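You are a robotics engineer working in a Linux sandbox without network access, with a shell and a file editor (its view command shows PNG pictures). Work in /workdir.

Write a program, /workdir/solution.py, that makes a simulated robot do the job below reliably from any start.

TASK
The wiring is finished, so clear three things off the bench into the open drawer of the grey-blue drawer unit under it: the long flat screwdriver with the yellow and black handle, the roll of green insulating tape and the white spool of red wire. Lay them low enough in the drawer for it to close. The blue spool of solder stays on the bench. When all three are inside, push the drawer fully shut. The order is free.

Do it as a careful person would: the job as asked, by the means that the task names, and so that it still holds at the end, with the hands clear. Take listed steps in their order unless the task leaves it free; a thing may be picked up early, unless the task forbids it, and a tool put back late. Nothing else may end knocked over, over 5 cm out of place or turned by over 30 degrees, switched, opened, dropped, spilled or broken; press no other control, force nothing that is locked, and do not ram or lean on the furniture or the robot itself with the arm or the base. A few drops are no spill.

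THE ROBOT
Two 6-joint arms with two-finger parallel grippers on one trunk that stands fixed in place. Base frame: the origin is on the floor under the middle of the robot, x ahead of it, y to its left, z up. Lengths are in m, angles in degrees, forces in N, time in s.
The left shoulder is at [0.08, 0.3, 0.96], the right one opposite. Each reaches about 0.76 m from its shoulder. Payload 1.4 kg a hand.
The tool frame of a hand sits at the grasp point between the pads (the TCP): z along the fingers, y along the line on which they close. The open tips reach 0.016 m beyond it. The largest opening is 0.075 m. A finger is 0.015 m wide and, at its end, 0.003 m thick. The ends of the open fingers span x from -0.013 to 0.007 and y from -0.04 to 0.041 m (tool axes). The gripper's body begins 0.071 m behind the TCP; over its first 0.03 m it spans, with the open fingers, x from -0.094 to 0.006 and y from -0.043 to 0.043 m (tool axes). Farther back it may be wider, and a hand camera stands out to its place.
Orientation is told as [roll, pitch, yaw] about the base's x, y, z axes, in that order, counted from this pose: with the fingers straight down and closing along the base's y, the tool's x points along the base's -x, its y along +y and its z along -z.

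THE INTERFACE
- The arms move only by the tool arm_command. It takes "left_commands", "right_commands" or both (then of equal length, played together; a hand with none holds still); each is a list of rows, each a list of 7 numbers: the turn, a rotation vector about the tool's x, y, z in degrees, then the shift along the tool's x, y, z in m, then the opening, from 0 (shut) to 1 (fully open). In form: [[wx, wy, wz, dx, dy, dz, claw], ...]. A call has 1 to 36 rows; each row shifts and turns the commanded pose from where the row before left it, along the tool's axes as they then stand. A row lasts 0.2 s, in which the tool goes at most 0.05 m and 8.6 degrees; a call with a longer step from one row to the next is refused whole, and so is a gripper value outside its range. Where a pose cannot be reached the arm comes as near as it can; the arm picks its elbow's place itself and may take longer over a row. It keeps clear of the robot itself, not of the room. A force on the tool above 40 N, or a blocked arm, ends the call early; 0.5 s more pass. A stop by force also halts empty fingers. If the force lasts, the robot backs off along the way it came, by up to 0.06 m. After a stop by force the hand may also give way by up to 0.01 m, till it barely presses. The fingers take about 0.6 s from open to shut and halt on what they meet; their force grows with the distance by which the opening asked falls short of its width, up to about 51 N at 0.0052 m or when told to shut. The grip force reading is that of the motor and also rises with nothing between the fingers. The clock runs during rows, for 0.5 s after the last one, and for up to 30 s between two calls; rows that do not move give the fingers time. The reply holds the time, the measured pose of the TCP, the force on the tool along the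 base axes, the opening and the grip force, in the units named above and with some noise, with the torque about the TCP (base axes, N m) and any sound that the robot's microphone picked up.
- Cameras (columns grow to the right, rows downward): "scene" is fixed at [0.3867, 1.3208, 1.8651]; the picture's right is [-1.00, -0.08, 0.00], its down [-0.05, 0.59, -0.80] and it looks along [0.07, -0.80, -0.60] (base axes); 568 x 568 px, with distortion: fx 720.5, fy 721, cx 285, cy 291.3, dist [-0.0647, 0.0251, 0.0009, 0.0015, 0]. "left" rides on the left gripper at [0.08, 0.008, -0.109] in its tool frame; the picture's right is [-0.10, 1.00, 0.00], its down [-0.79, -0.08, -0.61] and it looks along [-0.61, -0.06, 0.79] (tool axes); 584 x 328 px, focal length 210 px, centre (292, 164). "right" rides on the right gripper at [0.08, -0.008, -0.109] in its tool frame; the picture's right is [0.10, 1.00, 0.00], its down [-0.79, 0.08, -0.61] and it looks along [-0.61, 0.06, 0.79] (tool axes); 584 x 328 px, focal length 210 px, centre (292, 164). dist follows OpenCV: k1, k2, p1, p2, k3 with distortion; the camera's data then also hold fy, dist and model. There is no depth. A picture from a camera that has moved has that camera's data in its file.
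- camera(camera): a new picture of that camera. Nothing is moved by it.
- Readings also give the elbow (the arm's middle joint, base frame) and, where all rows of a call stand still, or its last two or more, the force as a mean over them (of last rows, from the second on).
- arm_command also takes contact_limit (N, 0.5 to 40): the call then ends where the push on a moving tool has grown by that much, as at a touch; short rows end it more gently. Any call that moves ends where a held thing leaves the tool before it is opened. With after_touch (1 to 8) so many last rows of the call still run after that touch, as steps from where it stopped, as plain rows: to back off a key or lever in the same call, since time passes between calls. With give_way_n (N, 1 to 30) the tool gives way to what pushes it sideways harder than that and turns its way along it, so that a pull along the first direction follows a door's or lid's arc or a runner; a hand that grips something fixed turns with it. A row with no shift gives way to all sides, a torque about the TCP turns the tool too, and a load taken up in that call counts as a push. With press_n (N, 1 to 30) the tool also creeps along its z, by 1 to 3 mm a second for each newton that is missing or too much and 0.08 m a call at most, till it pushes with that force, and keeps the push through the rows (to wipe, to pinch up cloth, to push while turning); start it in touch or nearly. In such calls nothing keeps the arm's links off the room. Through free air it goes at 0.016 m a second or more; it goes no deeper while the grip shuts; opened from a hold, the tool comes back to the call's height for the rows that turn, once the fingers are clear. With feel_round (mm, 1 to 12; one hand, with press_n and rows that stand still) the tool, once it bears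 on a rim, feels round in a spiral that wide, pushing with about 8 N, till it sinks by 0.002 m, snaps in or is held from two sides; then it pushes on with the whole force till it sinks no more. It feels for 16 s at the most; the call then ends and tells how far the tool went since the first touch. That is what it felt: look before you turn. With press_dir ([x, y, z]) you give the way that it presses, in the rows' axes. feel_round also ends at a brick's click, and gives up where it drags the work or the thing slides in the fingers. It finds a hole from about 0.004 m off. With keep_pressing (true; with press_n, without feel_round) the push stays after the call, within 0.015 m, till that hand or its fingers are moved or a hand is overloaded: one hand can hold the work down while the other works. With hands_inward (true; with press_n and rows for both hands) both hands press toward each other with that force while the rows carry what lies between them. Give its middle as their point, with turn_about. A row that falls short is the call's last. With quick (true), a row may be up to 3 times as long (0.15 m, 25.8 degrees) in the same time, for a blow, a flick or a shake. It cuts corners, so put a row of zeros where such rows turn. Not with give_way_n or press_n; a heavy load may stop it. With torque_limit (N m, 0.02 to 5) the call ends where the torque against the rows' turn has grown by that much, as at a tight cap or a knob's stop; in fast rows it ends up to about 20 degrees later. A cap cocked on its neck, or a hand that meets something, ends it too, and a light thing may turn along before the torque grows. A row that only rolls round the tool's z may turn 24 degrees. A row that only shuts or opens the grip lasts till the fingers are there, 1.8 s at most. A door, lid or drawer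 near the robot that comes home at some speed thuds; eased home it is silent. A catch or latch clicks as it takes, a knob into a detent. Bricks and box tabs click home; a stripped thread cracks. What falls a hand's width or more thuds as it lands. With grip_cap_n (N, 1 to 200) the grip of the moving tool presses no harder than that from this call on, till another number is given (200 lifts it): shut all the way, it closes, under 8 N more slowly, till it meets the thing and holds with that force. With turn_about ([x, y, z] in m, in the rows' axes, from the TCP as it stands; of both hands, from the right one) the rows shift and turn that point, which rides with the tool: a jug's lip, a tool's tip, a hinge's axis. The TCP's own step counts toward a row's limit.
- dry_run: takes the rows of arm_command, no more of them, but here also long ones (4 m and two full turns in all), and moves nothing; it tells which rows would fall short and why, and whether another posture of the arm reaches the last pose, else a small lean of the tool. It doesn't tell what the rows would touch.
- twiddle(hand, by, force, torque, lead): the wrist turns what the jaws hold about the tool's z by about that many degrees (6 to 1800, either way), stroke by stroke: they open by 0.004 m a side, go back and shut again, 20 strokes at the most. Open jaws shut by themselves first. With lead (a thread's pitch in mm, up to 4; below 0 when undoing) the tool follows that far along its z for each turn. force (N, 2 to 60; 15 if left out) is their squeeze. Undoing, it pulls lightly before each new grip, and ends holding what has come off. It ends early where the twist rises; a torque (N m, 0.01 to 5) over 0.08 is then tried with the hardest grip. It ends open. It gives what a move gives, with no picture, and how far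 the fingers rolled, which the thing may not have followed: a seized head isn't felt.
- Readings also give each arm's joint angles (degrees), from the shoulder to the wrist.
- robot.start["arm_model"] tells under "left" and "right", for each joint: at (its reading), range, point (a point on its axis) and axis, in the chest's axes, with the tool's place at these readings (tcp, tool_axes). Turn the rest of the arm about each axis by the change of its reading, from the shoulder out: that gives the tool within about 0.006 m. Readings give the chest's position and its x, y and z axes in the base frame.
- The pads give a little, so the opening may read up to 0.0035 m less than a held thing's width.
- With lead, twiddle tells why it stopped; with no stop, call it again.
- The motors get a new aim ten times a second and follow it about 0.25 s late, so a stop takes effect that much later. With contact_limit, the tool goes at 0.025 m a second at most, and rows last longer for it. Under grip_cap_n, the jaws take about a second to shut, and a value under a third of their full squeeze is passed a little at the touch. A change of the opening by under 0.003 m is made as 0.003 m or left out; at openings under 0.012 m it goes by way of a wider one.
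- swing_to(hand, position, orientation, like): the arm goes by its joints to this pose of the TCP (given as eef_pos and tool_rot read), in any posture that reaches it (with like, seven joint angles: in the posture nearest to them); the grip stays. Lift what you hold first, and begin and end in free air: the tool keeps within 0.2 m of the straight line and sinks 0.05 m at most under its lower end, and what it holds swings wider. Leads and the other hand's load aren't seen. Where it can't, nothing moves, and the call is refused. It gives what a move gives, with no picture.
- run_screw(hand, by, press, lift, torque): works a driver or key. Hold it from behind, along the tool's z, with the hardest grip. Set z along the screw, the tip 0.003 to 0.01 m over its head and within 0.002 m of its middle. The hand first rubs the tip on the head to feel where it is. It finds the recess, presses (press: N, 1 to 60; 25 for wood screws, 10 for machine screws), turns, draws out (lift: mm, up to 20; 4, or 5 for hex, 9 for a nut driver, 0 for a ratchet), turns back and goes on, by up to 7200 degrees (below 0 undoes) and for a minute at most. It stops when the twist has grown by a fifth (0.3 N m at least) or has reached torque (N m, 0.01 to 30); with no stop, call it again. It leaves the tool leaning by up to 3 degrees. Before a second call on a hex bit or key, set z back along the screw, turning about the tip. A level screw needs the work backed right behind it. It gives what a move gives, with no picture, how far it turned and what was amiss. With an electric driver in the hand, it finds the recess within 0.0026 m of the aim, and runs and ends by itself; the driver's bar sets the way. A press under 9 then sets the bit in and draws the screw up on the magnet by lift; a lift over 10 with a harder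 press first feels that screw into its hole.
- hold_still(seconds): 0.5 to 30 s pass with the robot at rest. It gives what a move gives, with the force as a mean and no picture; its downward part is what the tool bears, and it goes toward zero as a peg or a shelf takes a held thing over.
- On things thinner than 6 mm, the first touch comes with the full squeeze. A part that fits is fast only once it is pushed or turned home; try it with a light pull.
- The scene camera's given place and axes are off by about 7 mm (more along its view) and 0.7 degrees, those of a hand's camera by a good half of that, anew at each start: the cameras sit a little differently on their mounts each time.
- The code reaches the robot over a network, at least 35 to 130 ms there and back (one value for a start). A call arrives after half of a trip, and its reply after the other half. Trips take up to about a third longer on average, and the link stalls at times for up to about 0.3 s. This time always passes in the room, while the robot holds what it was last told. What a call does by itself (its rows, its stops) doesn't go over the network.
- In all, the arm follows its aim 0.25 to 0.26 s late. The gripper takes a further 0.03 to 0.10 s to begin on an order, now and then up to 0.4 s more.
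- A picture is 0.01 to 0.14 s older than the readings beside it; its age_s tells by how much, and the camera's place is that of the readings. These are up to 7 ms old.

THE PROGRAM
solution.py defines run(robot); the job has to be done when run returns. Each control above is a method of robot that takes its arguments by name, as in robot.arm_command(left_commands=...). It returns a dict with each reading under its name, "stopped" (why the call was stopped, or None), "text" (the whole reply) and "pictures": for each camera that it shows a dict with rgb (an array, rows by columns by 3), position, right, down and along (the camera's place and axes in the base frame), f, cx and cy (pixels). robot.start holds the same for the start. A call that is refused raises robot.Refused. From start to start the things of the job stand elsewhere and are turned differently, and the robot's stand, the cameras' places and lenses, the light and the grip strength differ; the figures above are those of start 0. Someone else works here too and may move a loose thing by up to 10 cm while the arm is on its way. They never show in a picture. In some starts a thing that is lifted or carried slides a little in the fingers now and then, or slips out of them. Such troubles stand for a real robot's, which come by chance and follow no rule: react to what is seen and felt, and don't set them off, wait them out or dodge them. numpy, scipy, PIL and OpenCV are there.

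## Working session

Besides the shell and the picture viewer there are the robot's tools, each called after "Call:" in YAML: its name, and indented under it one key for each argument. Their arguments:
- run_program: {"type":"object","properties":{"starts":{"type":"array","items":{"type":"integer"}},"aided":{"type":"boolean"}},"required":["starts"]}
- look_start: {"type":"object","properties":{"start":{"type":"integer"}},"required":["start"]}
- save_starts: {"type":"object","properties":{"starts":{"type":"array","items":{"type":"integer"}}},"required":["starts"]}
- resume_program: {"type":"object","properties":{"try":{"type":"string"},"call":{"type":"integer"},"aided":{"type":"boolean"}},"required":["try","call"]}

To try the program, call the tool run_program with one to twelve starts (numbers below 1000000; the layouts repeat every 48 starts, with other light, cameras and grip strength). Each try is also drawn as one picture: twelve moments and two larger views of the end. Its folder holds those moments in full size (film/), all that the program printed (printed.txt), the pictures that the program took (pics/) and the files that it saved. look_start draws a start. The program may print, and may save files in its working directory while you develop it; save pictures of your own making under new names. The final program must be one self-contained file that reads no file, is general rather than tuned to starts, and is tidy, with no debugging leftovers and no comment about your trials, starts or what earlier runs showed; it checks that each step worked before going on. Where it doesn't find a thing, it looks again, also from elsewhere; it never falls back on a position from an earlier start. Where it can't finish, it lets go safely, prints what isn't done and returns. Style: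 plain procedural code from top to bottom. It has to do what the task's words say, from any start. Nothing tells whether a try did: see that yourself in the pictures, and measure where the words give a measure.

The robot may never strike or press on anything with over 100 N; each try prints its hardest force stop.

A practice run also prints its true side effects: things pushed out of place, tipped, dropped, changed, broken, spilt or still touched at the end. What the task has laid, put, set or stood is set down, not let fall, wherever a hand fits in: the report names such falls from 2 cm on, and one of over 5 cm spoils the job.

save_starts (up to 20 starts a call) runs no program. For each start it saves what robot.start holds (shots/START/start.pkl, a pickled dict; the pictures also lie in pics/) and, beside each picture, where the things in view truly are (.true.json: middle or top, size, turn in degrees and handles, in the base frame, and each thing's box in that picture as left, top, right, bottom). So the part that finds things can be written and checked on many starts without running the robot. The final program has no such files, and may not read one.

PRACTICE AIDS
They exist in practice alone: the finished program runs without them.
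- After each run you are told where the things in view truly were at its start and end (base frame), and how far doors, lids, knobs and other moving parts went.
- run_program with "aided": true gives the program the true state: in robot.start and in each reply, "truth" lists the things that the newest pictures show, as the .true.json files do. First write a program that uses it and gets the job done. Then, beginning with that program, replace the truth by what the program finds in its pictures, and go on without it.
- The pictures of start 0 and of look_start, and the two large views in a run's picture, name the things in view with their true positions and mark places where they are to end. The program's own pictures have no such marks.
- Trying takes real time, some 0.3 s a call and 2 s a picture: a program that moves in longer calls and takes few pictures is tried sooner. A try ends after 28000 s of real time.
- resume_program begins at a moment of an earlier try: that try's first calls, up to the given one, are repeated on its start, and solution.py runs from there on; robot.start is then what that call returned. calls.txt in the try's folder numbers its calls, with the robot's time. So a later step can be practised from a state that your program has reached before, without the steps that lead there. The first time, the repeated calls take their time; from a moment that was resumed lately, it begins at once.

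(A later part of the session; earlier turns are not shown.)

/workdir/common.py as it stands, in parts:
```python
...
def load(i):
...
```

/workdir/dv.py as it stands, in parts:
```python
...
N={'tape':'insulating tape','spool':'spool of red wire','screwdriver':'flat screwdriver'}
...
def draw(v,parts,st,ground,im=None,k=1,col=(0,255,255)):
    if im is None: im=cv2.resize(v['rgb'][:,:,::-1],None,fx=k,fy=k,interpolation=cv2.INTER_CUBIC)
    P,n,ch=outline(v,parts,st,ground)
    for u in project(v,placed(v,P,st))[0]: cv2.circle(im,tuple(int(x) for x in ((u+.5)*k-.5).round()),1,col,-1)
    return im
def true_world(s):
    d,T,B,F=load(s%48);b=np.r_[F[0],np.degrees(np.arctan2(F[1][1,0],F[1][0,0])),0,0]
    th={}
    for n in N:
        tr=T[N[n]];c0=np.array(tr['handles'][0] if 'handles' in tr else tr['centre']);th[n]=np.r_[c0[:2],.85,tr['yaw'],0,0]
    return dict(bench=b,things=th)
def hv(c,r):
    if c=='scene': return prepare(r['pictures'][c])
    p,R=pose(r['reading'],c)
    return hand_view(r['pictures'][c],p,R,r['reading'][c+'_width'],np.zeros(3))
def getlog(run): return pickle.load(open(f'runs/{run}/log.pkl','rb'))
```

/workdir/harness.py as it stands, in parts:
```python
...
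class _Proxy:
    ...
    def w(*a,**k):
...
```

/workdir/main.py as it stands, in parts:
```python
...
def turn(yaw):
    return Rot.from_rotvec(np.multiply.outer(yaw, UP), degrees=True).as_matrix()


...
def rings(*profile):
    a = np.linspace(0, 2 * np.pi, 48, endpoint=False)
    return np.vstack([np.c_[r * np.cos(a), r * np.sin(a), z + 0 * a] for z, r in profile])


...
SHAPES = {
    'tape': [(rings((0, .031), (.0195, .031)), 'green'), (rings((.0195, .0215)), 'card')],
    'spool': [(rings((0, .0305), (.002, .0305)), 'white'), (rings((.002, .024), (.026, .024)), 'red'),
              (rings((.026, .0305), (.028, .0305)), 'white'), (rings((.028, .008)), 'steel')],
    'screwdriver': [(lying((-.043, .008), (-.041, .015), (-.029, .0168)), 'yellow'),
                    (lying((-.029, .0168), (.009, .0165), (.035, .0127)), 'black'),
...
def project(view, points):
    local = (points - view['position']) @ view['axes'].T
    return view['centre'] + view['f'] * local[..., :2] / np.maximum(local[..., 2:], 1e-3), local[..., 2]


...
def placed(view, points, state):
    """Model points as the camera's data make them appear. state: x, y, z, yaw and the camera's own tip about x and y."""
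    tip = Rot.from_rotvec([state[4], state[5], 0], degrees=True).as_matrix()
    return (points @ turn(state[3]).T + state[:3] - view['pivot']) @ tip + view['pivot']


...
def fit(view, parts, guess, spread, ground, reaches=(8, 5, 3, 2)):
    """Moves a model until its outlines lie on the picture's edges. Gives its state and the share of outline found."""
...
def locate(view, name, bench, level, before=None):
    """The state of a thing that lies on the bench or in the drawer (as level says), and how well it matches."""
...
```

Call:
run_program:
  starts: [78,89,70,91,57,66,58,64,73,76]
  aided: true

```text
start 78: the program ran to its end; ended at 256 s after 160 calls; force stops 0; side effects: none; picture: runs/016_start78/film.png
truly, at the start (base frame, m): flat screwdriver middle [0.662, -0.088, 0.865], turned -142.0 degrees; second drawer inside top [0.598, -0.12, 0.503], turned -90.0 degrees; insulating tape middle [0.75, 0.289, 0.859], turned 82.0 degrees; spool of red wire middle [0.814, -0.251, 0.864], turned -119.0 degrees; second drawer middle [0.541, -0.12, 0.511], slid to 0.25 (shut 0.0, open 0.395)
truly, at the end (base frame, m): insulating tape middle [0.725, -0.014, 0.512], turned -4.0 degrees; second drawer middle [0.791, -0.12, 0.511], slid to -0.0 (shut 0.0, open 0.395)
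truly, parts that move: second drawer slides from 0 (shut) to 395 (open) mm: 250 at the start, -0 to 250 on the way, -0 at the end; top drawer slides from 0 (shut) to 395 (open) mm: 0 at the start, 0 to 0 on the way, 0 at the end; third drawer slides from 0 (shut) to 395 (open) mm: 0 at the start, 0 to 0 on the way, 0 at the end; bottom drawer slides from 0 (shut) to 395 (open) mm: 0 at the start, 0 to 0 on the way, 0 at the end; glue gun trigger turns from 0 (shut) to 24 (open) degrees: -0 at the start, -0 to -0 on the way, -0 at the end; amplifier gain knob turns from 0 (shut) to 270 (open) degrees: 0 at the start, 0 to 0 on the way, 0 at the end; fume fan switch turns from -12 (shut) to 12 (open) degrees: -12 at the start, -12 to -12 on the way, -12 at the end

start 89: the program ran to its end; ended at 204 s after 127 calls; force stops 0; side effects: none; picture: runs/016_start89/film.png
truly, at the start (base frame, m): flat screwdriver middle [0.728, -0.064, 0.865], turned -159.0 degrees; second drawer inside top [0.598, -0.07, 0.503], turned -90.0 degrees; insulating tape middle [0.64, 0.142, 0.859], turned -163.0 degrees; spool of red wire middle [0.628, -0.224, 0.864], turned 78.0 degrees; second drawer middle [0.541, -0.07, 0.511], slid to 0.25 (shut 0.0, open 0.395)
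truly, at the end (base frame, m): insulating tape middle [0.719, 0.029, 0.512], turned 122.0 degrees; spool of red wire middle [0.719, -0.18, 0.517], turned 163.0 degrees; second drawer middle [0.791, -0.07, 0.511], slid to -0.0 (shut 0.0, open 0.395)
truly, parts that move: second drawer slides from 0 (shut) to 395 (open) mm: 250 at the start, -0 to 250 on the way, -0 at the end; top drawer slides from 0 (shut) to 395 (open) mm: 0 at the start, 0 to 0 on the way, 0 at the end; third drawer slides from 0 (shut) to 395 (open) mm: 0 at the start, 0 to 0 on the way, 0 at the end; bottom drawer slides from 0 (shut) to 395 (open) mm: 0 at the start, 0 to 0 on the way, 0 at the end; amplifier power key slides from 0 (shut) to 1 (open) mm: -0 at the start, -0 to -0 on the way, -0 at the end; amplifier gain knob turns from 0 (shut) to 270 (open) degrees: 0 at the start, 0 to 0 on the way, 0 at the end

start 70: the program ran to its end; ended at 259 s after 147 calls; force stops 0; side effects: spool red was dropped, not set down; picture: runs/016_start70/film.png
truly, at the start (base frame, m): flat screwdriver middle [0.633, -0.031, 0.865], turned -171.0 degrees; second drawer inside top [0.548, -0.07, 0.503], turned -90.0 degrees; insulating tape middle [0.608, 0.186, 0.859], turned 113.0 degrees; spool of red wire middle [0.721, -0.191, 0.864], turned -24.0 degrees; second drawer middle [0.491, -0.07, 0.511], slid to 0.25 (shut 0.0, open 0.395); new brass piezo disc middle [0.805, 0.17, 0.85], turned -90.0 degrees
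truly, at the end (base frame, m): spool of red wire middle [0.657, -0.204, 0.517], turned 41.0 degrees; second drawer middle [0.741, -0.07, 0.511], slid to -0.0 (shut 0.0, open 0.395)
truly, parts that move: second drawer slides from 0 (shut) to 395 (open) mm: 250 at the start, -0 to 250.1 on the way, -0 at the end; top drawer slides from 0 (shut) to 395 (open) mm: 0 at the start, 0 to 0 on the way, 0 at the end; amplifier power key slides from 0 (shut) to 1 (open) mm: -0 at the start, -0 to -0 on the way, -0 at the end; third drawer slides from 0 (shut) to 395 (open) mm: 0 at the start, 0 to 0 on the way, 0 at the end; bottom drawer slides from 0 (shut) to 395 (open) mm: 0 at the start, 0 to 0 on the way, 0 at the end; glue gun trigger turns from 0 (shut) to 24 (open) degrees: -0 at the start, -0 to -0 on the way, -0 at the end; amplifier gain knob turns from 0 (shut) to 270 (open) degrees: 0 at the start, 0 to 0 on the way, 0 at the end

start 91: the program ran to its end; ended at 214 s after 130 calls; force stops 0; side effects: none; picture: runs/016_start91/film.png
truly, at the start (base frame, m): flat screwdriver middle [0.675, 0.037, 0.865], turned 178.0 degrees; second drawer inside top [0.548, -0.07, 0.503], turned -90.0 degrees; insulating tape middle [0.724, 0.187, 0.859], turned -161.0 degrees; spool of red wire middle [0.556, -0.164, 0.864], turned 125.0 degrees; second drawer middle [0.491, -0.07, 0.511], slid to 0.25 (shut 0.0, open 0.395); new brass piezo disc middle [0.805, 0.17, 0.85], turned -90.0 degrees
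truly, at the end (base frame, m): flat screwdriver middle [0.703, -0.033, 0.518], turned 60.0 degrees; spool of red wire middle [0.672, -0.185, 0.517], turned -162.0 degrees; second drawer middle [0.741, -0.07, 0.511], slid to -0.0 (shut 0.0, open 0.395)
truly, parts that move: second drawer slides from 0 (shut) to 395 (open) mm: 250 at the start, -0 to 250.1 on the way, -0 at the end; top drawer slides from 0 (shut) to 395 (open) mm: 0 at the start, 0 to 0 on the way, 0 at the end; glue gun trigger turns from 0 (shut) to 24 (open) degrees: -0 at the start, -0 to -0 on the way, -0 at the end; third drawer slides from 0 (shut) to 395 (open) mm: 0 at the start, 0 to 0 on the way, 0 at the end; bottom drawer slides from 0 (shut) to 395 (open) mm: 0 at the start, 0 to 0 on the way, 0 at the end; amplifier power key slides from 0 (shut) to 1 (open) mm: -0 at the start, -0 to -0 on the way, -0 at the end; amplifier gain knob turns from 0 (shut) to 270 (open) degrees: 0 at the start, 0 to 0 on the way, 0 at the end

start 57: the program ran to its end; ended at 204 s after 125 calls; force stops 0; side effects: none; picture: runs/016_start57/film.png
truly, at the start (base frame, m): flat screwdriver middle [0.67, -0.103, 0.865], turned -105.0 degrees; second drawer inside top [0.498, -0.12, 0.503], turned -90.0 degrees; insulating tape middle [0.657, 0.282, 0.859], turned -80.0 degrees; spool of red wire middle [0.543, -0.245, 0.864], turned -112.0 degrees; second drawer middle [0.441, -0.12, 0.511], slid to 0.25 (shut 0.0, open 0.395); new brass piezo disc middle [0.755, 0.12, 0.85], turned -90.0 degrees; top drawer middle [0.691, -0.12, 0.616], slid to 0.0 (shut 0.0, open 0.395); glue stick in the gun middle [0.842, -0.325, 0.865], turned -170.0 degrees
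truly, at the end (base frame, m): insulating tape middle [0.622, -0.018, 0.512], turned -177.0 degrees; spool of red wire middle [0.617, -0.238, 0.517], turned -22.0 degrees; second drawer middle [0.691, -0.12, 0.511], slid to -0.0 (shut 0.0, open 0.395)
truly, parts that move: second drawer slides from 0 (shut) to 395 (open) mm: 250 at the start, 0 to 250 on the way, -0 at the end; top drawer slides from 0 (shut) to 395 (open) mm: 0 at the start, 0 to 0 on the way, 0 at the end; glue gun trigger turns from 0 (shut) to 24 (open) degrees: -0 at the start, -0 to -0 on the way, -0 at the end; third drawer slides from 0 (shut) to 395 (open) mm: 0 at the start, 0 to 0 on the way, 0 at the end; bottom drawer slides from 0 (shut) to 395 (open) mm: 0 at the start, 0 to 0 on the way, 0 at the end; amplifier gain knob turns from 0 (shut) to 270 (open) degrees: 0 at the start, 0 to 0 on the way, 0 at the end; amplifier power key slides from 0 (shut) to 1 (open) mm: -0 at the start, -0 to -0 on the way, -0 at the end

start 66: the program ran to its end; ended at 242 s after 134 calls; force stops 0; side effects: none; picture: runs/016_start66/film.png
truly, at the start (base frame, m): flat screwdriver middle [0.704, 0.014, 0.865], turned 105.0 degrees; second drawer inside top [0.548, -0.07, 0.503], turned -90.0 degrees; insulating tape middle [0.63, 0.262, 0.859], turned 178.0 degrees; spool of red wire middle [0.626, -0.246, 0.864], turned -130.0 degrees; second drawer middle [0.491, -0.07, 0.511], slid to 0.25 (shut 0.0, open 0.395); new brass piezo disc middle [0.805, 0.17, 0.85], turned -90.0 degrees
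truly, at the end (base frame, m): flat screwdriver middle [0.769, -0.048, 0.51], turned 66.0 degrees; spool of red wire middle [0.687, -0.174, 0.517], turned -52.0 degrees; second drawer middle [0.741, -0.07, 0.511], slid to -0.0 (shut 0.0, open 0.395)
truly, parts that move: second drawer slides from 0 (shut) to 395 (open) mm: 250 at the start, 0 to 250 on the way, -0 at the end; top drawer slides from 0 (shut) to 395 (open) mm: 0 at the start, 0 to 0 on the way, 0 at the end; third drawer slides from 0 (shut) to 395 (open) mm: 0 at the start, 0 to 0 on the way, 0 at the end; bottom drawer slides from 0 (shut) to 395 (open) mm: 0 at the start, 0 to 0 on the way, 0 at the end; glue gun trigger turns from 0 (shut) to 24 (open) degrees: -0 at the start, -0 to -0 on the way, -0 at the end; amplifier gain knob turns from 0 (shut) to 270 (open) degrees: 0 at the start, 0 to 0 on the way, 0 at the end

start 58: the program ran to its end; ended at 297 s after 168 calls; force stops 1, the hardest at 40 N; side effects: none; picture: runs/016_start58/film.png
truly, at the start (base frame, m): flat screwdriver middle [0.729, -0.006, 0.865], turned 93.0 degrees; second drawer inside top [0.548, -0.07, 0.503], turned -90.0 degrees; insulating tape middle [0.689, 0.332, 0.859], turned 8.0 degrees; spool of red wire middle [0.619, -0.213, 0.864], turned 93.0 degrees; second drawer middle [0.491, -0.07, 0.511], slid to 0.25 (shut 0.0, open 0.395); new brass piezo disc middle [0.805, 0.17, 0.85], turned -90.0 degrees
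truly, at the end (base frame, m): flat screwdriver middle [0.705, -0.014, 0.51], turned 51.0 degrees; insulating tape middle [0.681, 0.035, 0.512], turned -86.0 degrees; spool of red wire middle [0.681, -0.175, 0.517], turned 168.0 degrees; second drawer middle [0.741, -0.07, 0.511], slid to -0.0 (shut 0.0, open 0.395)
truly, parts that move: second drawer slides from 0 (shut) to 395 (open) mm: 250 at the start, -0 to 250 on the way, -0 at the end; glue gun trigger turns from 0 (shut) to 24 (open) degrees: -0 at the start, -0 to -0 on the way, -0 at the end; top drawer slides from 0 (shut) to 395 (open) mm: 0 at the start, 0 to 0 on the way, 0 at the end; amplifier power key slides from 0 (shut) to 1 (open) mm: -0 at the start, -0 to -0 on the way, -0 at the end; third drawer slides from 0 (shut) to 395 (open) mm: 0 at the start, 0 to 0 on the way, 0 at the end; bottom drawer slides from 0 (shut) to 395 (open) mm: 0 at the start, 0 to 0 on the way, 0 at the end; amplifier gain knob turns from 0 (shut) to 270 (open) degrees: 0 at the start, 0 to 0 on the way, 0 at the end

start 64: the program ran to its end; ended at 664 s after 198 calls; force stops 0; side effects: none; picture: runs/016_start64/film.png
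truly, at the start (base frame, m): flat screwdriver middle [0.665, -0.082, 0.865], turned 119.0 degrees; second drawer inside top [0.548, -0.12, 0.503], turned -90.0 degrees; insulating tape middle [0.727, 0.213, 0.859], turned -84.0 degrees; spool of red wire middle [0.547, -0.309, 0.864], turned 169.0 degrees; second drawer middle [0.491, -0.12, 0.511], slid to 0.25 (shut 0.0, open 0.395); new brass piezo disc middle [0.805, 0.12, 0.85], turned -90.0 degrees
truly, at the end (base frame, m): flat screwdriver middle [0.629, -0.096, 0.857], turned 108.0 degrees; second drawer inside top [0.549, -0.12, 0.503], turned -90.0 degrees; insulating tape middle [0.424, -0.019, 0.512], turned -170.0 degrees; spool of red wire middle [0.426, -0.23, 0.517], turned 88.0 degrees; second drawer middle [0.492, -0.12, 0.511], slid to 0.2494 (shut 0.0, open 0.395)
truly, parts that move: second drawer slides from 0 (shut) to 395 (open) mm: 250 at the start, 249.4 to 250 on the way, 249.4 at the end; glue gun trigger turns from 0 (shut) to 24 (open) degrees: -0 at the start, -0 to -0 on the way, -0 at the end; top drawer slides from 0 (shut) to 395 (open) mm: 0 at the start, 0 to 0 on the way, 0 at the end; third drawer slides from 0 (shut) to 395 (open) mm: 0 at the start, 0 to 0 on the way, 0 at the end; bottom drawer slides from 0 (shut) to 395 (open) mm: 0 at the start, 0 to 0 on the way, 0 at the end; amplifier power key slides from 0 (shut) to 1 (open) mm: -0 at the start, -0 to -0 on the way, -0 at the end; amplifier gain knob turns from 0 (shut) to 270 (open) degrees: 0 at the start, 0 to 0 on the way, 0 at the end
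Not done: the drawer stays open, as it lacks the screwdriver.

start 73: the program ran to its end; ended at 278 s after 168 calls; force stops 0; side effects: none; picture: runs/016_start73/film.png
truly, at the start (base frame, m): flat screwdriver middle [0.674, 0.048, 0.865], turned -103.0 degrees; second drawer inside top [0.548, -0.02, 0.503], turned -90.0 degrees; insulating tape middle [0.726, 0.343, 0.859], turned -43.0 degrees; spool of red wire middle [0.703, -0.217, 0.864], turned -153.0 degrees; second drawer middle [0.491, -0.02, 0.511], slid to 0.25 (shut 0.0, open 0.395); new brass piezo disc middle [0.805, 0.22, 0.85], turned -90.0 degrees
truly, at the end (base frame, m): flat screwdriver middle [0.717, -0.072, 0.513], turned -74.0 degrees; second drawer middle [0.741, -0.02, 0.511], slid to -0.0 (shut 0.0, open 0.395)
truly, parts that move: second drawer slides from 0 (shut) to 395 (open) mm: 250 at the start, 0 to 250 on the way, -0 at the end; top drawer slides from 0 (shut) to 395 (open) mm: 0 at the start, 0 to 0 on the way, 0 at the end; third drawer slides from 0 (shut) to 395 (open) mm: 0 at the start, 0 to 0 on the way, 0 at the end; bottom drawer slides from 0 (shut) to 395 (open) mm: 0 at the start, 0 to 0 on the way, 0 at the end; glue gun trigger turns from 0 (shut) to 24 (open) degrees: -0 at the start, -0 to -0 on the way, -0 at the end; amplifier power key slides from 0 (shut) to 1 (open) mm: -0 at the start, -0 to -0 on the way, -0 at the end; amplifier gain knob turns from 0 (shut) to 270 (open) degrees: 0 at the start, 0 to 0 on the way, 0 at the end; fume fan switch turns from -12 (shut) to 12 (open) degrees: -12 at the start, -12 to -12 on the way, -12 at the end

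start 76: the program ran to its end; ended at 267 s after 162 calls; force stops 0; side effects: none; picture: runs/016_start76/film.png
truly, at the start (base frame, m): flat screwdriver middle [0.667, -0.141, 0.865], turned -131.0 degrees; second drawer inside top [0.548, -0.12, 0.503], turned -90.0 degrees; insulating tape middle [0.69, 0.252, 0.859], turned 114.0 degrees; spool of red wire middle [0.651, -0.288, 0.864], turned -2.0 degrees; second drawer middle [0.491, -0.12, 0.511], slid to 0.25 (shut 0.0, open 0.395); new brass piezo disc middle [0.805, 0.12, 0.85], turned -90.0 degrees
truly, at the end (base frame, m): insulating tape middle [0.666, -0.024, 0.512], turned 41.0 degrees; spool of red wire middle [0.676, -0.226, 0.517], turned 89.0 degrees; second drawer middle [0.741, -0.12, 0.511], slid to -0.0 (shut 0.0, open 0.395)
truly, parts that move: second drawer slides from 0 (shut) to 395 (open) mm: 250 at the start, 0 to 250 on the way, -0 at the end; glue gun trigger turns from 0 (shut) to 24 (open) degrees: -0 at the start, -0 to -0 on the way, -0 at the end; top drawer slides from 0 (shut) to 395 (open) mm: 0 at the start, 0 to 0 on the way, 0 at the end; amplifier power key slides from 0 (shut) to 1 (open) mm: -0 at the start, -0 to -0 on the way, -0 at the end; third drawer slides from 0 (shut) to 395 (open) mm: 0 at the start, 0 to 0 on the way, 0 at the end; bottom drawer slides from 0 (shut) to 395 (open) mm: 0 at the start, 0 to 0 on the way, 0 at the end; amplifier gain knob turns from 0 (shut) to 270 (open) degrees: 0 at the start, 0 to 0 on the way, 0 at the end
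```

```bash
cd /workdir; python summ.py 016 | cut -c1-260; grep -n -e "see screwdriver" -e "^draw_nearer" -e "^pull_nearer" -e "^take" -e "^store" -e "thud" -e "best_storing screw" -e set_ runs/016_start64/trace.txt | cut -c1-170 | sed -n '12,44p'
```

```text
57 Tsp Ssp~59.6>57.1 Tta Sta Wsc Wsc Tsc Ssc Dc | ta z512 gap32, sp z517 gap18, sc z518 gap-9, bench -9,-6,-0
58 Tsp Ssp Tta Sta Psc Psc Wsc Wsc Wsc Tsc Ssc Dc | ta z512 gap29, sp z517 gap29, sc z510 gap7, bench 4,-3,-0
      Wsc #105 >> ['stopped in row 1 (left hand): the force on the tool passed its limit at 40 N (the readings are from after the stop)
64 Tsp Ssp Pta Tta Sta Psc Wsc Psc Wsc Psc Wsc Psc Wsc Psc Wsc Psc Wsc Psc Wsc Psc Wsc Psc Wsc Psc Wsc Psc Wsc Psc Wsc Wsc Wsc Psc Wsc Psc Wsc Psc Wsc Psc Wsc Psc Wsc Psc | ta z512 gap33, sp z517 gap24, sc z857 gap-72, bench -2,-11,1
66 Tta Sta Tsp Ssp Psc Psc Wsc Wsc Tsc Ssc Dc | ta z512 gap42, sp z517 gap30, sc z510 gap-19, bench 9,-14,1
70 Tta Sta Tta Sta Psp Tsp Ssp ?sp Wsc Tsc Ssc Dc | ta z512 gap20, sp z517 gap0, sc z518 gap12, bench 7,-2,1
      Sta #22 >> ['stopped in row 7 (left hand): the held thing left the tool; the commanded pose is now the measured one']
      Ssp #70 >> ['heard: thud', 'stopped in row 8 (right hand): the held thing left the tool; the commanded pose is now the measured o
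73 Pta Tta Sta Psp Tsp Ssp Psc Wsc Wsc Tsc Ssc Tsc Ssc Dc | ta z512 gap29, sp z517 gap26, sc z513 gap-9, bench -9,-9,0
      Ssc #118 >> ['stopped in row 8 (right hand): the held thing left the tool; the commanded pose is now the measured one']
76 Tsp Ssp Ttax Pta Pta Pta Tta Sta Wsc Wsc Tsc Ssc Dc | ta z512 gap38, sp z517 gap28, sc z518 gap-6, bench -5,-8,1
78 Pta Tta Sta Psp ?sp Wsc Tscx Tsc Ssc Psp Psp Tsp Ssp Dc | ta z512 gap28, sp z517 gap31, sc z518 gap8, bench -4,2,-1
89 Tsp Ssp Tta Sta Wsc Tsc Ssc Dc | ta z512 gap36, sp z517 gap25, sc z518 gap9, bench -4,-7,0
91 Tsp Ssp Pta Tta Sta Wsc Tsc Ssc Dc | ta z512 gap32, sp z517 gap20, sc z518 gap16, bench -5,-7,-1
93:best_storing screwdriver -> {score:0.005 clear:0.015 hand:right along:0.012 width:0.032 grasp:[0.686 -0.131 0.869 -60 35 35] way:<(4, 6)> state:[0.423 -0.109 0.503 300
94:take tape {score:0.042 clear:0.024 hand:left along:0 width:0.062 grasp:[0.604 0.221 0.869 -10 0 30] way:<(4, 6)> state:[0.422 -0.029 0.503 -100 0 0]}
104:  #58 t95.0 l set_ [0.605 0.217 0.865 -10 0 30] off [-1, 0, 8] [0, 0, 0] F[-7, 1, 1] w59.4 g24 elb63
106:store tape {score:0.042 clear:0.024 hand:left along:0 width:0.062 grasp:[0.604 0.221 0.869 -10 0 30] way:<(4, 6)> state:[0.422 -0.029 0.503 -100 0 0]}
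111:  set_down left tape [0.422 -0.026 0.522 -100 0 30]
129:best_storing screwdriver -> {score:0.002 clear:0.012 hand:right along:0.012 width:0.032 grasp:[0.686 -0.132 0.869 -60 35 25] way:<(4, 6)> state:[0.453 -0.109 0.503 29
132:pull_nearer screwdriver {score:-0.214 hand:right first:[0.691 -0.125 0.892 -76 45 0] last:[0.604 -0.147 0.892 -76 45 0]}
138:  see screwdriver ([0.696 -0.131 0.853 120 -2 1],0.880) err [2, 4, 3] 1
142:  see screwdriver ([0.698 -0.132 0.853 120 -0 -0],0.764) err [4, 3, 3] 1
149:  see screwdriver ([0.653 -0.154 0.852 110 -2 1],0.856) err [5, -1, 2] 2 tilt173
151:best_storing screwdriver -> {score:0.016 clear:0.016 hand:right along:0.012 width:0.032 grasp:[0.649 -0.144 0.869 110 -30 10] way:<(4, 6)> state:[0.408 -0.149 0.503 5
153:draw_nearer screwdriver {score:-0.223 hand:left along:0.140 width:0.006 grasp:[0.603 -0.019 0.861 -70 25 35] shift:[-0.024 0.347 0.000 0 0 0]}
160:    see screwdriver ([0.653 -0.185 0.851 107 1 1],0.678) err [5, -32, 1] -1 tilt173
163:best_storing screwdriver -> {score:0.018 clear:0.016 hand:right along:0.012 width:0.032 grasp:[0.650 -0.174 0.869 107 -30 10] way:<(4, 6)> state:[0.408 -0.149 0.503 5
166:pull_nearer screwdriver {score:-0.209 hand:right first:[0.658 -0.167 0.894 -79 33 0] last:[0.609 -0.176 0.894 -79 33 0]}
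172:  see screwdriver ([0.651 -0.150 0.852 110 -1 1],0.875) err [3, 3, 2] 2 tilt173
174:best_storing screwdriver -> {score:0.016 clear:0.016 hand:right along:0.012 width:0.032 grasp:[0.647 -0.140 0.869 110 -30 10] way:<(4, 6)> state:[0.408 -0.149 0.503 5
176:draw_nearer screwdriver {score:-0.222 hand:left along:0.140 width:0.006 grasp:[0.602 -0.015 0.861 -70 25 35] shift:[-0.022 0.343 0.000 0 0 0]}
183:    see screwdriver ([0.653 -0.186 0.851 107 1 1],0.650) err [5, -33, 1] -1 tilt173
186:best_storing screwdriver -> {score:0.018 clear:0.016 hand:right along:0.012 width:0.032 grasp:[0.650 -0.176 0.869 107 -30 10] way:<(4, 6)> state:[0.408 -0.149 0.503 5
189:pull_nearer screwdriver {score:-0.209 hand:right first:[0.658 -0.168 0.894 -79 33 0] last:[0.609 -0.178 0.894 -79 33 0]}
195:  see screwdriver ([0.652 -0.151 0.852 110 -1 1],0.885) err [4, 2, 2] 2 tilt173
197:best_storing screwdriver -> {score:0.016 clear:0.016 hand:right along:0.012 width:0.032 grasp:[0.648 -0.140 0.869 110 -30 10] way:<(4, 6)> state:[0.408 -0.149 0.503 5
199:draw_nearer screwdriver {score:-0.222 hand:left along:0.140 width:0.006 grasp:[0.603 -0.016 0.861 -70 25 35] shift:[-0.022 0.344 0.000 0 0 0]}
206:    see screwdriver ([0.652 -0.185 0.851 107 1 1],0.631) err [4, -32, 1] -1 tilt173
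209:best_storing screwdriver -> {score:0.018 clear:0.016 hand:right along:0.012 width:0.032 grasp:[0.649 -0.175 0.869 107 -30 10] way:<(4, 6)> state:[0.408 -0.149 0.503 5
212:pull_nearer screwdriver {score:-0.209 hand:right first:[0.657 -0.167 0.894 -79 33 0] last:[0.608 -0.177 0.894 -79 33 0]}
218:  see screwdriver ([0.651 -0.150 0.852 110 -1 0],0.820) err [3, 3, 2] 2 tilt173
220:best_storing screwdriver -> {score:0.016 clear:0.016 hand:right along:0.012 width:0.032 grasp:[0.647 -0.140 0.869 110 -30 10] way:<(4, 6)> state:[0.408 -0.149 0.503 5
222:draw_nearer screwdriver {score:-0.222 hand:left along:0.140 width:0.006 grasp:[0.602 -0.015 0.861 -70 25 35] shift:[-0.021 0.343 0.000 0 0 0]}
229:    see screwdriver ([0.653 -0.185 0.851 107 1 1],0.578) err [5, -32, 1] -1 tilt173
232:best_storing screwdriver -> {score:0.018 clear:0.016 hand:right along:0.012 width:0.032 grasp:[0.650 -0.174 0.869 107 -30 10] way:<(4, 6)> state:[0.408 -0.149 0.503 5
235:pull_nearer screwdriver {score:-0.209 hand:right first:[0.658 -0.167 0.894 -79 33 0] last:[0.609 -0.176 0.894 -79 33 0]}
```

```bash
cd /workdir; cat > seg.sh <<'EOF'
# sh seg.sh RUN pattern nth count : compact trace from the nth match on
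n=$(grep -n "$2" runs/$1/trace.txt | sed -n "$3p" | cut -d: -f1)
sed -n "$n,\$p" runs/$1/trace.txt | grep -v -e '-> None$' | sed -e 's/way:<(4, 6)> //' -e 's/0\.\([0-9][0-9][0-9]\)/\1/g' -e 's/, / /g' -e 's/^ *//' | cut -c1-160 | head -$4
EOF
sh seg.sh 016_start70 "^take spool" 1 48; echo; sh seg.sh 016_start70 "^take tape" 1 22
```

```text
take spool {score:036 clear:018 hand:right along:0 width:061 grasp:[617 -213 869 10 0 35] state:[433 -171 503 90 0 -0]}
#61 t103.4 r move [572 -221 955 10 0 35] off [0 1 -12] [0 0 -1] F[6 0 1] w75.1 g0 elb72
#62 picture 17 right
see spool ([615 -206 852 1 1 3],931) err [1 2 2]
#63 t105.2 r move [592 -210 912 10 0 35] off [-5 1 -4] [0 0 -1] F[-5 -2 0] w75.1 g0 elb72
#64 t106.0 r move [597 -211 904 10 0 35] off [-5 2 -4] [0 0 -1] F[-5 0 1] w75.1 g0 elb72
#65 picture 18 right
see spool ([616 -204 852 7 1 2],941) err [2 4 2]
#66 t107.5 r move [618 -206 875 10 0 35] off [-4 1 -3] [0 0 0] F[-9 -2 0] w75.1 g0 elb67
#67 picture 19 right
see spool ([615 -202 853 4 1 2],910) err [1 6 3]
#68 t109.8 r set_ [618 -206 875 10 0 35] off [-4 1 -2] [0 0 0] F[-4 -1 0] w57.8 g25 elb67
-> True
store spool {score:036 clear:018 hand:right along:0 width:061 grasp:[617 -213 869 10 0 35] state:[433 -171 503 90 0 -0]}
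#69 t111.6 r move [597 -208 940 10 -0 35] off [-4 1 -22] [0 0 -2] F[-3 -2 -3] w57.8 g25 elb65
#70 >> ['heard: thud' 'stopped in row 8 (right hand): the held thing left the tool; the commanded pose is now the measured one']
#70 t114.5 r move [476 -183 921 59 0 34] off [0 0 0] [0 0 0] F[-2 0 0] w23.0 g0 elb94 STOPPED
#71 t115.5 r move [468 -198 976 59 0 34] off [-1 -1 -7] [0 0 -1] F[1 1 -2] w74.8 g0 elb87
#72 picture 20 right
search spool 1
park 
#73 t121.1 r move [180 -560 990 -65 0 0] off [2 2 -1] [1 0 0] F[-2 5 -4] w0.0 g16 elb89
#74 picture 21 scene
inspect spool [682 -008 0.85]
#75 t126.7 l move [546 070 1.020 -30 0 40] off [-1 -2 4] [0 0 1] F[-11 5 -6] w0.0 g30 elb56
#76 t127.5 l move [546 070 1.020 -30 0 40] off [-2 -3 5] [0 0 1] F[-6 3 -3] w0.0 g30 elb56
#77 picture 22 left
#78 t128.4 l move [546 070 1.020 -30 0 40] off [-2 -3 5] [0 0 1] F[-6 4 -4] w0.0 g30 elb56
-> False
inspect spool [679 272 0.85]
#79 t130.9 l move [614 309 962 -30 0 40] off [1 -6 7] [0 1 0] F[-11 -2 -4] w0.0 g30 elb54
#80 t131.7 l move [614 309 962 -30 0 40] off [1 -6 7] [0 1 0] F[-8 -1 -2] w0.0 g30 elb54
#81 picture 23 left
#82 t132.6 l move [614 309 962 -30 0 40] off [1 -6 7] [0 1 0] F[-8 0 -2] w0.0 g30 elb54
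-> False
inspect spool [684 -268 0.85]
park 
#83 t138.1 l move [180 560 990 65 0 0] off [4 -2 2] [-1 0 0] F[-1 1 0] w0.0 g30 elb88
#84 t142.3 r move [612 -249 962 -15 0 40] off [-2 -4 3] [0 0 1] F[-11 -3 -4] w0.0 g16 elb62
#85 t143.1 r move [612 -249 962 -15 0 40] off [-2 -3 3] [0 0 1] F[-6 -1 -2] w0.0 g16 elb62
#86 picture 24 right
#87 t144.0 r move [612 -249 962 -15 0 40] off [-2 -3 3] [0 0 1] F[-8 -1 -2] w0.0 g16 elb62
-> False
inspect spool [463 -0.15 503]
park 
#88 t148.3 r move [180 -560 990 -65 0 0] off [0 0 1] [0 0 0] F[-1 3 -1] w0.0 g16 elb88
#89 t155.0 l move [426 -086 925 -60 0 40] off [-3 -1 5] [-1 0 1] F[-5 6 -2] w0.0 g30 elb80
#90 t157.8 l move [426 -086 615 -60 0 40] off [-4 -4 4] [0 0 0] F[-3 3 4] w0.0 g30 elb87

take tape {score:038 clear:023 hand:left along:0 width:062 grasp:[613 185 869 -10 0 35] state:[431 029 503 -100 0 0]}
#14 t29.1 l move [567 193 955 -10 0 35] off [0 3 4] [0 0 1] F[-9 3 -3] w75.1 g0 elb72
#15 picture 5 left
see tape ([611 183 850 -5 2 2],980) err [3 -3 0]
#16 t31.2 l move [588 184 893 -10 0 35] off [0 2 6] [0 0 0] F[-1 2 2] w75.1 g0 elb74
#17 picture 6 left
see tape ([611 182 851 -12 2 2],972) err [3 -4 1]
#18 t32.7 l move [607 181 864 -10 0 35] off [-3 1 10] [0 0 0] F[-7 2 2] w75.1 g0 elb70
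#19 picture 7 left
see tape ([610 182 851 -12 2 2],903) err [2 -4 1]
#20 t34.7 l set_ [607 181 864 -10 0 35] off [1 0 10] [0 0 1] F[-7 2 1] w61.3 g24 elb70
-> True
store tape {score:038 clear:023 hand:left along:0 width:062 grasp:[613 185 869 -10 0 35] state:[431 029 503 -100 0 0]}
#21 t36.7 l move [591 184 940 -10 -0 36] off [-1 1 -14] [0 0 -2] F[0 0 -3] w61.3 g24 elb66
#22 >> ['stopped in row 7 (left hand): the held thing left the tool; the commanded pose is now the measured one']
#22 t39.5 l move [556 070 935 -21 -0 35] off [0 0 0] [0 0 0] F[-6 4 -1] w26.5 g0 elb64 STOPPED
#23 t41.0 l move [540 076 990 -21 -0 35] off [2 0 -9] [0 0 -1] F[2 -1 -1] w74.8 g0 elb58
#24 picture 8 left
see tape ([571 107 852 5 3 2],971) err [-1 -5 2]
best_storing spool -> None (0.0s)
best_storing screwdriver -> None (0.0s)
best_storing tape -> {score:041 clear:023 hand:left along:0 width:062 grasp:[568 108 869 -20 0 30] state:[431 029 503 -100 0 0]} (0.6s)
```

```bash
cd /workdir; sh seg.sh 016_start58 "^draw_nearer" 2 24; echo; sh seg.sh 016_start57 "^take spool" 1 26;
```

```text
draw_nearer screwdriver {score:-206 hand:left along:090 width:006 grasp:[648 333 861 -66 25 25] shift:[-046 038 -000 0 0 0]}
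take screwdriver {score:-206 hand:left along:090 width:006 grasp:[648 333 861 -66 25 25] shift:[-046 038 -000 0 0 0]}
#99 t181.5 l move [607 352 947 -66 25 25] off [0 -1 5] [0 0 0] F[-11 -2 -3] w55.6 g0 elb66
#100 picture 25 left
see screwdriver ([682 257 847 114 -3 -2],647) err [8 -7 -3] 5 tilt101
#101 t183.8 l move [626 351 881 -66 25 25] off [2 0 8] [0 1 0] F[2 0 2] w55.6 g0 elb70
#102 picture 26 left
see screwdriver ([683 253 846 114 -3 -2],619) err [9 -11 -4] 5 tilt101
#103 t185.5 l move [643 337 849 -66 25 25] off [-6 9 27] [1 1 0] F[-12 1 7] w55.7 g1 elb68
#104 picture 27 left
see screwdriver ([683 251 844 114 -3 -1],604) err [9 -13 -6] 5 tilt101
#105 >> ['stopped in row 1 (left hand): the force on the tool passed its limit at 40 N (the readings are from after the stop); the commanded pose is now the mea
#105 t186.7 l set_ [643 337 849 -66 25 25] off [-5 9 27] [1 1 0] F[1 0 0] w49.7 g0 elb68
#106 t188.1 l move [643 337 855 -66 25 25] off [-4 9 23] [1 1 0] F[-2 1 0] w55.7 g0 elb68
#107 t189.9 l move [601 355 945 -66 25 25] off [-7 6 14] [1 0 -1] F[1 0 -3] w55.7 g0 elb69
#108 picture 28 left
see screwdriver ([685 258 848 115 -3 -3],619) err [11 -6 -2] 6 tilt101
-> False
best_storing screwdriver -> {score:021 clear:013 hand:left along:012 width:032 grasp:[679 272 869 -65 25 35] state:[429 -093 503 60 0 -0]} (0.6s)
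plan_draw screwdriver -> {score:-206 hand:left along:090 width:006 grasp:[646 343 861 -65 20 35] shift:[-045 028 -000 0 0 0]} (0.0s)
draw_nearer screwdriver {score:-206 hand:left along:090 width:006 grasp:[646 343 861 -65 20 35] shift:[-045 028 -000 0 0 0]}
take screwdriver {score:-206 hand:left along:090 width:006 grasp:[646 343 861 -65 20 35] shift:[-045 028 -000 0 0 0]}
#109 t192.1 l move [607 375 943 -65 20 35] off [-7 6 29] [1 1 0] F[-9 -3 -3] w55.7 g0 elb58
#110 picture 29 left

take spool {score:040 clear:022 hand:right along:0 width:061 grasp:[542 -242 869 10 0 15] state:[366 -227 503 90 0 -0]}
#14 t29.6 r move [521 -245 966 10 0 15] off [-1 -1 4] [0 0 1] F[-12 -1 -5] w75.1 g0 elb50
#15 picture 5 right
see spool ([542 -243 849 2 -1 2],1.000) err [-1 2 -1]
#16 t31.6 r move [532 -244 898 10 0 15] off [1 0 6] [0 0 1] F[3 0 3] w75.1 g0 elb62
#17 picture 6 right
see spool ([543 -243 849 8 -1 3],989) err [0 2 -1]
#18 t33.1 r move [541 -243 862 10 0 15] off [0 -1 7] [0 0 1] F[-4 0 2] w75.1 g0 elb64
#19 picture 7 right
see spool ([544 -244 849 9 -0 2],961) err [1 1 -1]
#20 t35.4 r set_ [541 -243 862 10 0 15] off [2 0 7] [0 0 1] F[3 1 2] w59.6 g21 elb64
-> True
store spool {score:040 clear:022 hand:right along:0 width:061 grasp:[542 -242 869 10 0 15] state:[366 -227 503 90 0 -0]}
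#21 t37.3 r move [535 -245 940 10 0 16] off [0 -1 -9] [0 0 -1] F[11 2 2] w59.6 g21 elb52
#22 t40.6 r move [336 -228 925 90 0 15] off [2 0 -4] [0 0 0] F[5 1 0] w57.1 g21 elb113
#23 t43.8 r move [336 -228 615 90 0 15] off [0 -1 4] [0 0 0] F[-2 0 4] w57.1 g21 elb129
#24 t45.3 r move [366 -228 563 90 0 15] off [1 2 3] [0 0 0] F[-2 1 2] w57.1 g20 elb116
set_down right spool [366 -228 522 90 0 15]
#25 t46.1 r move [365 -230 554 90 0 15] off [-1 0 3] [0 0 0] F[0 1 1] w57.1 g21 elb115
#26 t47.2 r move [365 -230 539 90 0 15] off [0 0 2] [0 0 0] F[-1 1 3] w57.1 g21 elb113
#27 t48.0 r move [365 -230 534 90 0 15] off [0 0 3] [0 0 0] F[0 1 2] w57.1 g20 elb112
#28 t48.7 r move [365 -230 529 90 0 15] off [0 0 3] [0 0 0] F[-2 -1 3] w57.1 g21 elb111
#29 t49.5 r move [365 -230 524 90 0 15] off [0 0 3] [0 0 0] F[-1 -1 1] w57.1 g20 elb110
#30 t50.2 r move [365 -230 519 90 0 15] off [4 1 7] [0 0 0] F[-1 0 7] w57.1 g21 elb110
#31 t51.0 r move [365 -230 514 90 0 15] off [10 2 11] [0 -1 0] F[-2 0 9] w57.1 g20 elb109
#32 t52.6 r move [365 -230 522 90 0 15] off [2 1 -2] [0 0 0] F[1 1 -1] w75.1 g0 elb109
```

```bash
cd /workdir; cat > t33.py <<'EOF'
from dv import *
import sys
ims=[]
for a in sys.argv[1:]:
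    if not a.isdigit(): run=a;L=getlog(a);w=true_world(int(a.split('start')[1]));continue
    t,c,r=L[int(a)];v=hv(c,r);x={x['name']:x for x in r['truth']}[N['screwdriver']]
    lev=.85 if x['centre'][2]>.7 else .503
    st=np.r_[x['handles'][0][:2],lev,x['yaw'],0,0]
    s,f=locate(v,'screwdriver',w['bench'],lev,st);print(a,t,((s-st)*[1000,1000,1000,1,1,1]).round(),round(f,2))
    P=SHAPES['screwdriver'];P=P[::-1] if (v['position']-s[:3])@turn(s[3])[:,0]<0 else P
    im=draw(v,P,s,'wood',k=3);u=project(v,placed(v,np.array([[.07,0,0]]),s))[0][0]*3
    x0,y0=int(np.clip(u[0]-300,0,1752-600)),int(np.clip(u[1]-300,0,984-600));ims.append(im[y0:y0+600,x0:x0+600])
cv2.imwrite('pics/a.jpg',np.hstack(ims))
EOF
grep -n -B1 "err \[5, -32, 1\]" runs/016_start64/trace.txt | head -2; grep -n -B1 "see screwdriver" runs/016_start89/trace.txt | grep -A1 picture | head -12 | cut -c1-120
```

```text
159-    #90 picture 21 left
160:    see screwdriver ([0.653 -0.185 0.851 107 1 1],0.678) err [5, -32, 1] -1 tilt173
116-    #66 picture 15 right
117:    see screwdriver ([0.785 -0.045 0.848 -160 2 -5],0.583) err [1, -2, -2] -1
--
119-    #68 picture 16 right
120:    see screwdriver ([0.789 -0.047 0.844 -160 1 -4],0.570) err [5, -4, -6] -1
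--
122-    #70 picture 17 right
123:    see screwdriver ([0.797 -0.043 0.844 -160 2 -4],0.584) err [13, 0, -6] -1
--
125-    #72 picture 18 right
126:    see screwdriver ([0.797 -0.043 0.843 -160 2 -4],0.566) err [13, 0, -7] -1
--
```

```bash
cd /workdir; python t33.py 016_start64 21 016_start89 17 015_start30 35
```

```text
21 21 take screwdriver [  7. -31.   0.  -1.   1.   0.] 0.63
17 17 take screwdriver [ 6. -3. -9. -1.  1. -3.] 0.61
35 35 take screwdriver [33. 15.  1. -4. -2.  3.] 0.62
```

View /workdir/pics/a.jpg

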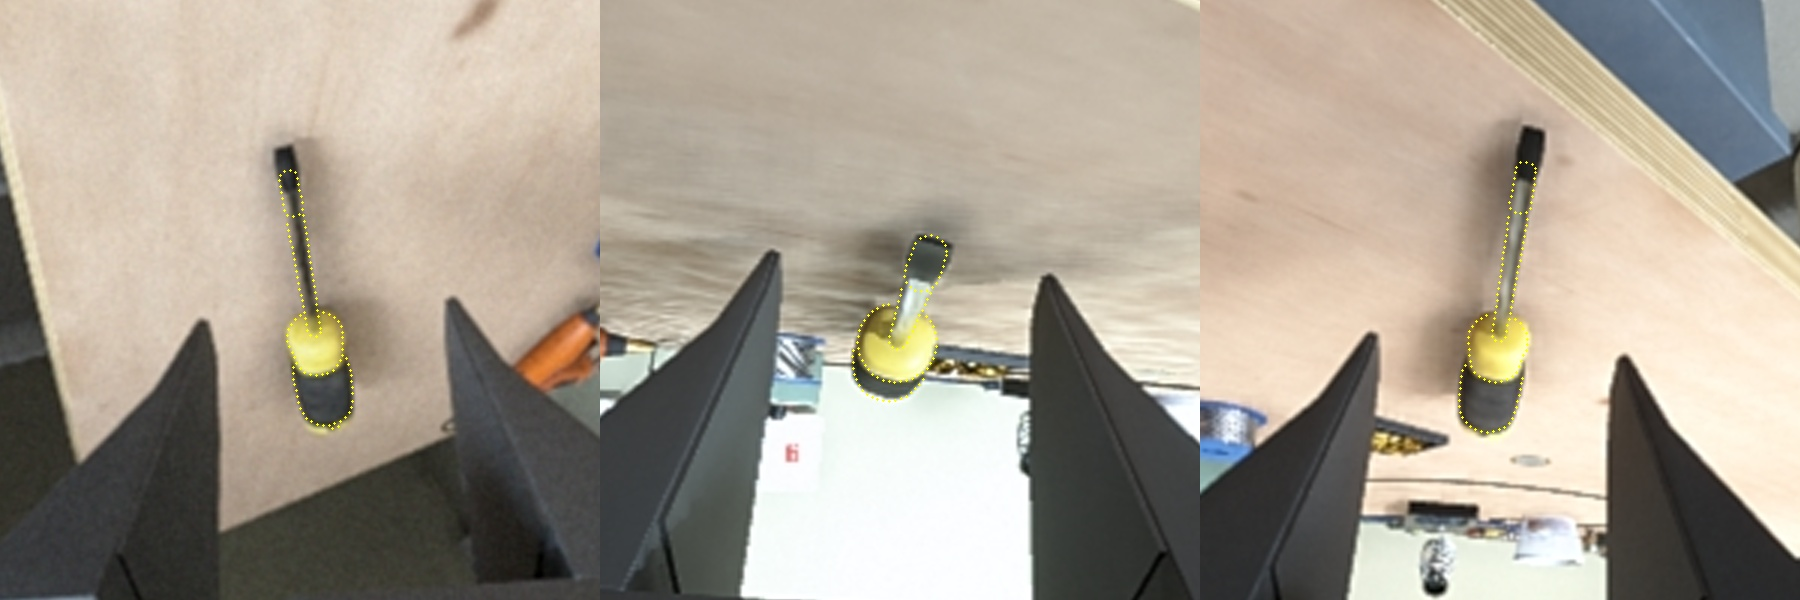

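```bash
cd /workdir; cat > t34.py <<'EOF'
from dv import *
import sys
def loc2(view,before,bench,offs):
    s,f=locate(view,'screwdriver',bench,.85,before)
    if s is None: return s,f
    out=[(s,f)]
    for d in offs:
        guess=np.r_[(s[:3]+d*turn(s[3])[:,0])[:2],.85,s[3],0,0];parts=SHAPES['screwdriver']
        if (view['position'] - guess[:3]) @ turn(guess[3])[:, 0] < 0: parts = parts[::-1]
        scale = view['f'][0] / np.linalg.norm(guess[:3] - view['position'])
        reaches = np.geomspace(np.clip(.012 * scale, 4, 14), np.clip(.0022 * scale, 2, 4), 6).round()
        st,fo,n=fit(view,parts,guess,np.array([.03,.03,.004,15,3,3]),'wood',reaches);out.append((st,fo*min(n/50,1)))
    return out
rows=[];rng=np.random.default_rng(0)
for run in sorted(glob.glob('runs/01[456]_start*'))[int(sys.argv[1])::2]:
    s=int(run.split('start')[1]);w=true_world(s);seen=set()
    for t,c,r in getlog(run[5:]):
        T={x['name']:x for x in r['truth']}
        if N['screwdriver'] not in T or c=='scene' or not('take screw' in t or 'nearer screw' in t): continue
        x=T[N['screwdriver']];key=(c,tuple(np.round(r['reading'][c+'_eef_pos'],2)))
        if not(.855<x['centre'][2]<.875) or key in seen: continue
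        seen.add(key)
        st=np.r_[x['handles'][0][:2],.85,x['yaw'],0,0];v=hv(c,r)
        out=loc2(v,st+np.r_[rng.normal(0,.008,2),0,0,0,0],w['bench'],(-.025,.025,.045))
        if out[0] is None: continue
        ax=turn(st[3])[:,0];d=(v['position']-st[:3])@ax
        rows.append([d]+[q for o,f in out for q in ((o-st)[:3]@ax,f)])
pickle.dump(rows,open(f'along{sys.argv[1]}.pkl','wb'))
EOF
python t34.py 0 & python t34.py 1; wait; python - <<'EOF'
import pickle,numpy as np
R=np.array(pickle.load(open('along0.pkl','rb'))+pickle.load(open('along1.pkl','rb')));R=R[R[:,2]>.4]
for lab,m in (('tip side far',R[:,0]>.2),('tip side',(R[:,0]<=.2)&(R[:,0]>0)),('butt side',R[:,0]<=0)):
    X=R[m];e=X[:,1::2];f=X[:,2::2]
    for name,cols in (('now',[0]),('+.025',[0,2]),('+-.025',[0,1,2]),('all',[0,1,2,3])):
        k=np.array(cols)[f[:,cols].argmax(1)];ee=e[np.arange(len(e)),k]*1000
        print(lab,len(X),name,np.percentile(ee,[2,10,50,90,98]).round(),f[np.arange(len(e)),k].mean().round(3))
EOF
```

```text
tip side far 111 now [-41. -34. -19.  -5.   7.] 0.614
tip side far 111 +.025 [-39. -33. -19.  -5.   6.] 0.617
tip side far 111 +-.025 [-41. -33. -19.  -5.   4.] 0.62
tip side far 111 all [-41. -33. -19.  -5.   4.] 0.621
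tip side 194 now [-17. -13.  -6.   1.   6.] 0.711
tip side 194 +.025 [-17. -13.  -6.   1.   6.] 0.713
tip side 194 +-.025 [-17. -13.  -6.   1.   6.] 0.715
tip side 194 all [-17. -13.  -6.   1.   6.] 0.716
butt side 24 now [-8. -7. -1.  7.  8.] 0.793
butt side 24 +.025 [-8. -7. -1.  7.  8.] 0.793
butt side 24 +-.025 [-8. -7. -1.  7.  8.] 0.808
butt side 24 all [-8. -7. -1.  7.  8.] 0.808
```

```bash
cd /workdir; cat > t35.py <<'EOF'
from dv import *
import sys,dv
prof=[(((-.043, .008), (-.041, .015), (-.029, .0168)),'yellow'),(((-.029, .0168), (.009, .0165), (.035, .0127)),'black'),(((.035, .0127), (.055, .014), (.060, .009)),'yellow'),(((.060, .0032), (.151, .0032)),'steel'),(((.151, .0035), (.167, .003)),'black')]
def model(dip,z): return [(rings(*p)[:, [2, 0, 1]] @ Rot.from_euler('y', -dip, degrees=True).as_matrix() + [0, 0, z],c) for p,c in prof]
M=[model(4,.016),model(0,.0155),model(5,.0145)]
rows=[];rng=np.random.default_rng(0)
for run in sorted(glob.glob('runs/01[456]_start*'))[int(sys.argv[1])::2]:
    s=int(run.split('start')[1]);w=true_world(s);seen=set()
    for t,c,r in getlog(run[5:]):
        T={x['name']:x for x in r['truth']}
        if N['screwdriver'] not in T or c=='scene' or not('take screw' in t or 'nearer screw' in t): continue
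        x=T[N['screwdriver']];key=(c,tuple(np.round(r['reading'][c+'_eef_pos'],2)))
        if not(.85<x['centre'][2]<.875) or key in seen: continue
        seen.add(key)
        st=np.r_[x['handles'][0][:2],.85,x['yaw'],0,0];v=hv(c,r);g=st+np.r_[rng.normal(0,.008,2),0,0,0,0];out=[]
        for m in M:
            dv.SHAPES['screwdriver']=m;out.append(locate(v,'screwdriver',w['bench'],.85,g))
        if any(o[0] is None for o in out): continue
        ax=turn(st[3])[:,0];d=(v['position']-st[:3])@ax
        rows.append([d,x['centre'][2],x['handles'][0][2]]+[q for o,f in out for q in ((o-st)[:3]@ax,(o-st)[2],f)])
pickle.dump(rows,open(f'along{sys.argv[1]}.pkl','wb'))
EOF
python t35.py 0 & python t35.py 1; wait; python - <<'EOF'
import pickle,numpy as np,collections
R=np.array(pickle.load(open('along0.pkl','rb'))+pickle.load(open('along1.pkl','rb')));R=R[R[:,5]>.4]
print(collections.Counter(zip(R[:,1].round(3).tolist(),R[:,2].round(3).tolist())))
for lv,ml in (('level',R[:,1]>.861),('dipped',R[:,1]<=.861)):
  for lab,m in (('tip far',R[:,0]>.2),('tip',(R[:,0]<=.2)&(R[:,0]>0)),('butt',R[:,0]<=0)):
    X=R[m&ml]
    if not len(X): continue
    e=X[:,3::3];z=X[:,4::3];f=X[:,5::3];o=f'{lv} {lab} {len(X)}'
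    for cols in ([0],[1],[2],[1,2]):
        k=np.array(cols)[f[:,cols].argmax(1)];i=np.arange(len(e))
        o+=f' | {np.percentile(e[i,k]*1000,[5,50,95]).round()} z{np.median(z[i,k])*1000:.0f} {f[i,k].mean():.2f}'
    print(o)
EOF
```

```text
Counter({(0.865, 0.865): 211, (0.857, 0.865): 39, (0.858, 0.865): 28, (0.862, 0.866): 11, (0.865, 0.867): 9, (0.86, 0.867): 9, (0.866, 0.865): 8, (0.869, 0.865): 4, (0.863, 0.866): 3, (0.861, 0.867): 3, (0.865, 0.866): 2, (0.866, 0.868): 1, (0.868, 0.865): 1})
level tip far 79 | [-40. -20.   3.] z0 0.60 | [-29. -12.  10.] z-1 0.60 | [-43. -23.  -4.] z1 0.61 | [-37. -19.  -2.] z-1 0.62
level tip 153 | [-16.  -7.   3.] z2 0.68 | [-12.  -4.   6.] z1 0.68 | [-18.  -8.   3.] z3 0.68 | [-14.  -7.   5.] z2 0.69
level butt 18 | [-7. -5.  3.] z2 0.79 | [-5.  0.  7.] z3 0.79 | [-8. -6.  2.] z4 0.79 | [-8. -0.  7.] z3 0.80
dipped tip far 32 | [-32. -18.  -6.] z0 0.64 | [-11.  -6.   9.] z-1 0.64 | [-30. -19. -10.] z1 0.63 | [-25.  -9.   3.] z-1 0.64
dipped tip 41 | [-8. -2.  2.] z3 0.81 | [-5.  2.  7.] z4 0.81 | [-10.  -3.   1.] z4 0.81 | [-10.  -1.   7.] z4 0.82
dipped butt 6 | [-6.  5.  8.] z-3 0.80 | [-0.  9. 15.] z-3 0.81 | [-7.  4.  7.] z-3 0.80 | [-5.  9. 15.] z-3 0.81
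```

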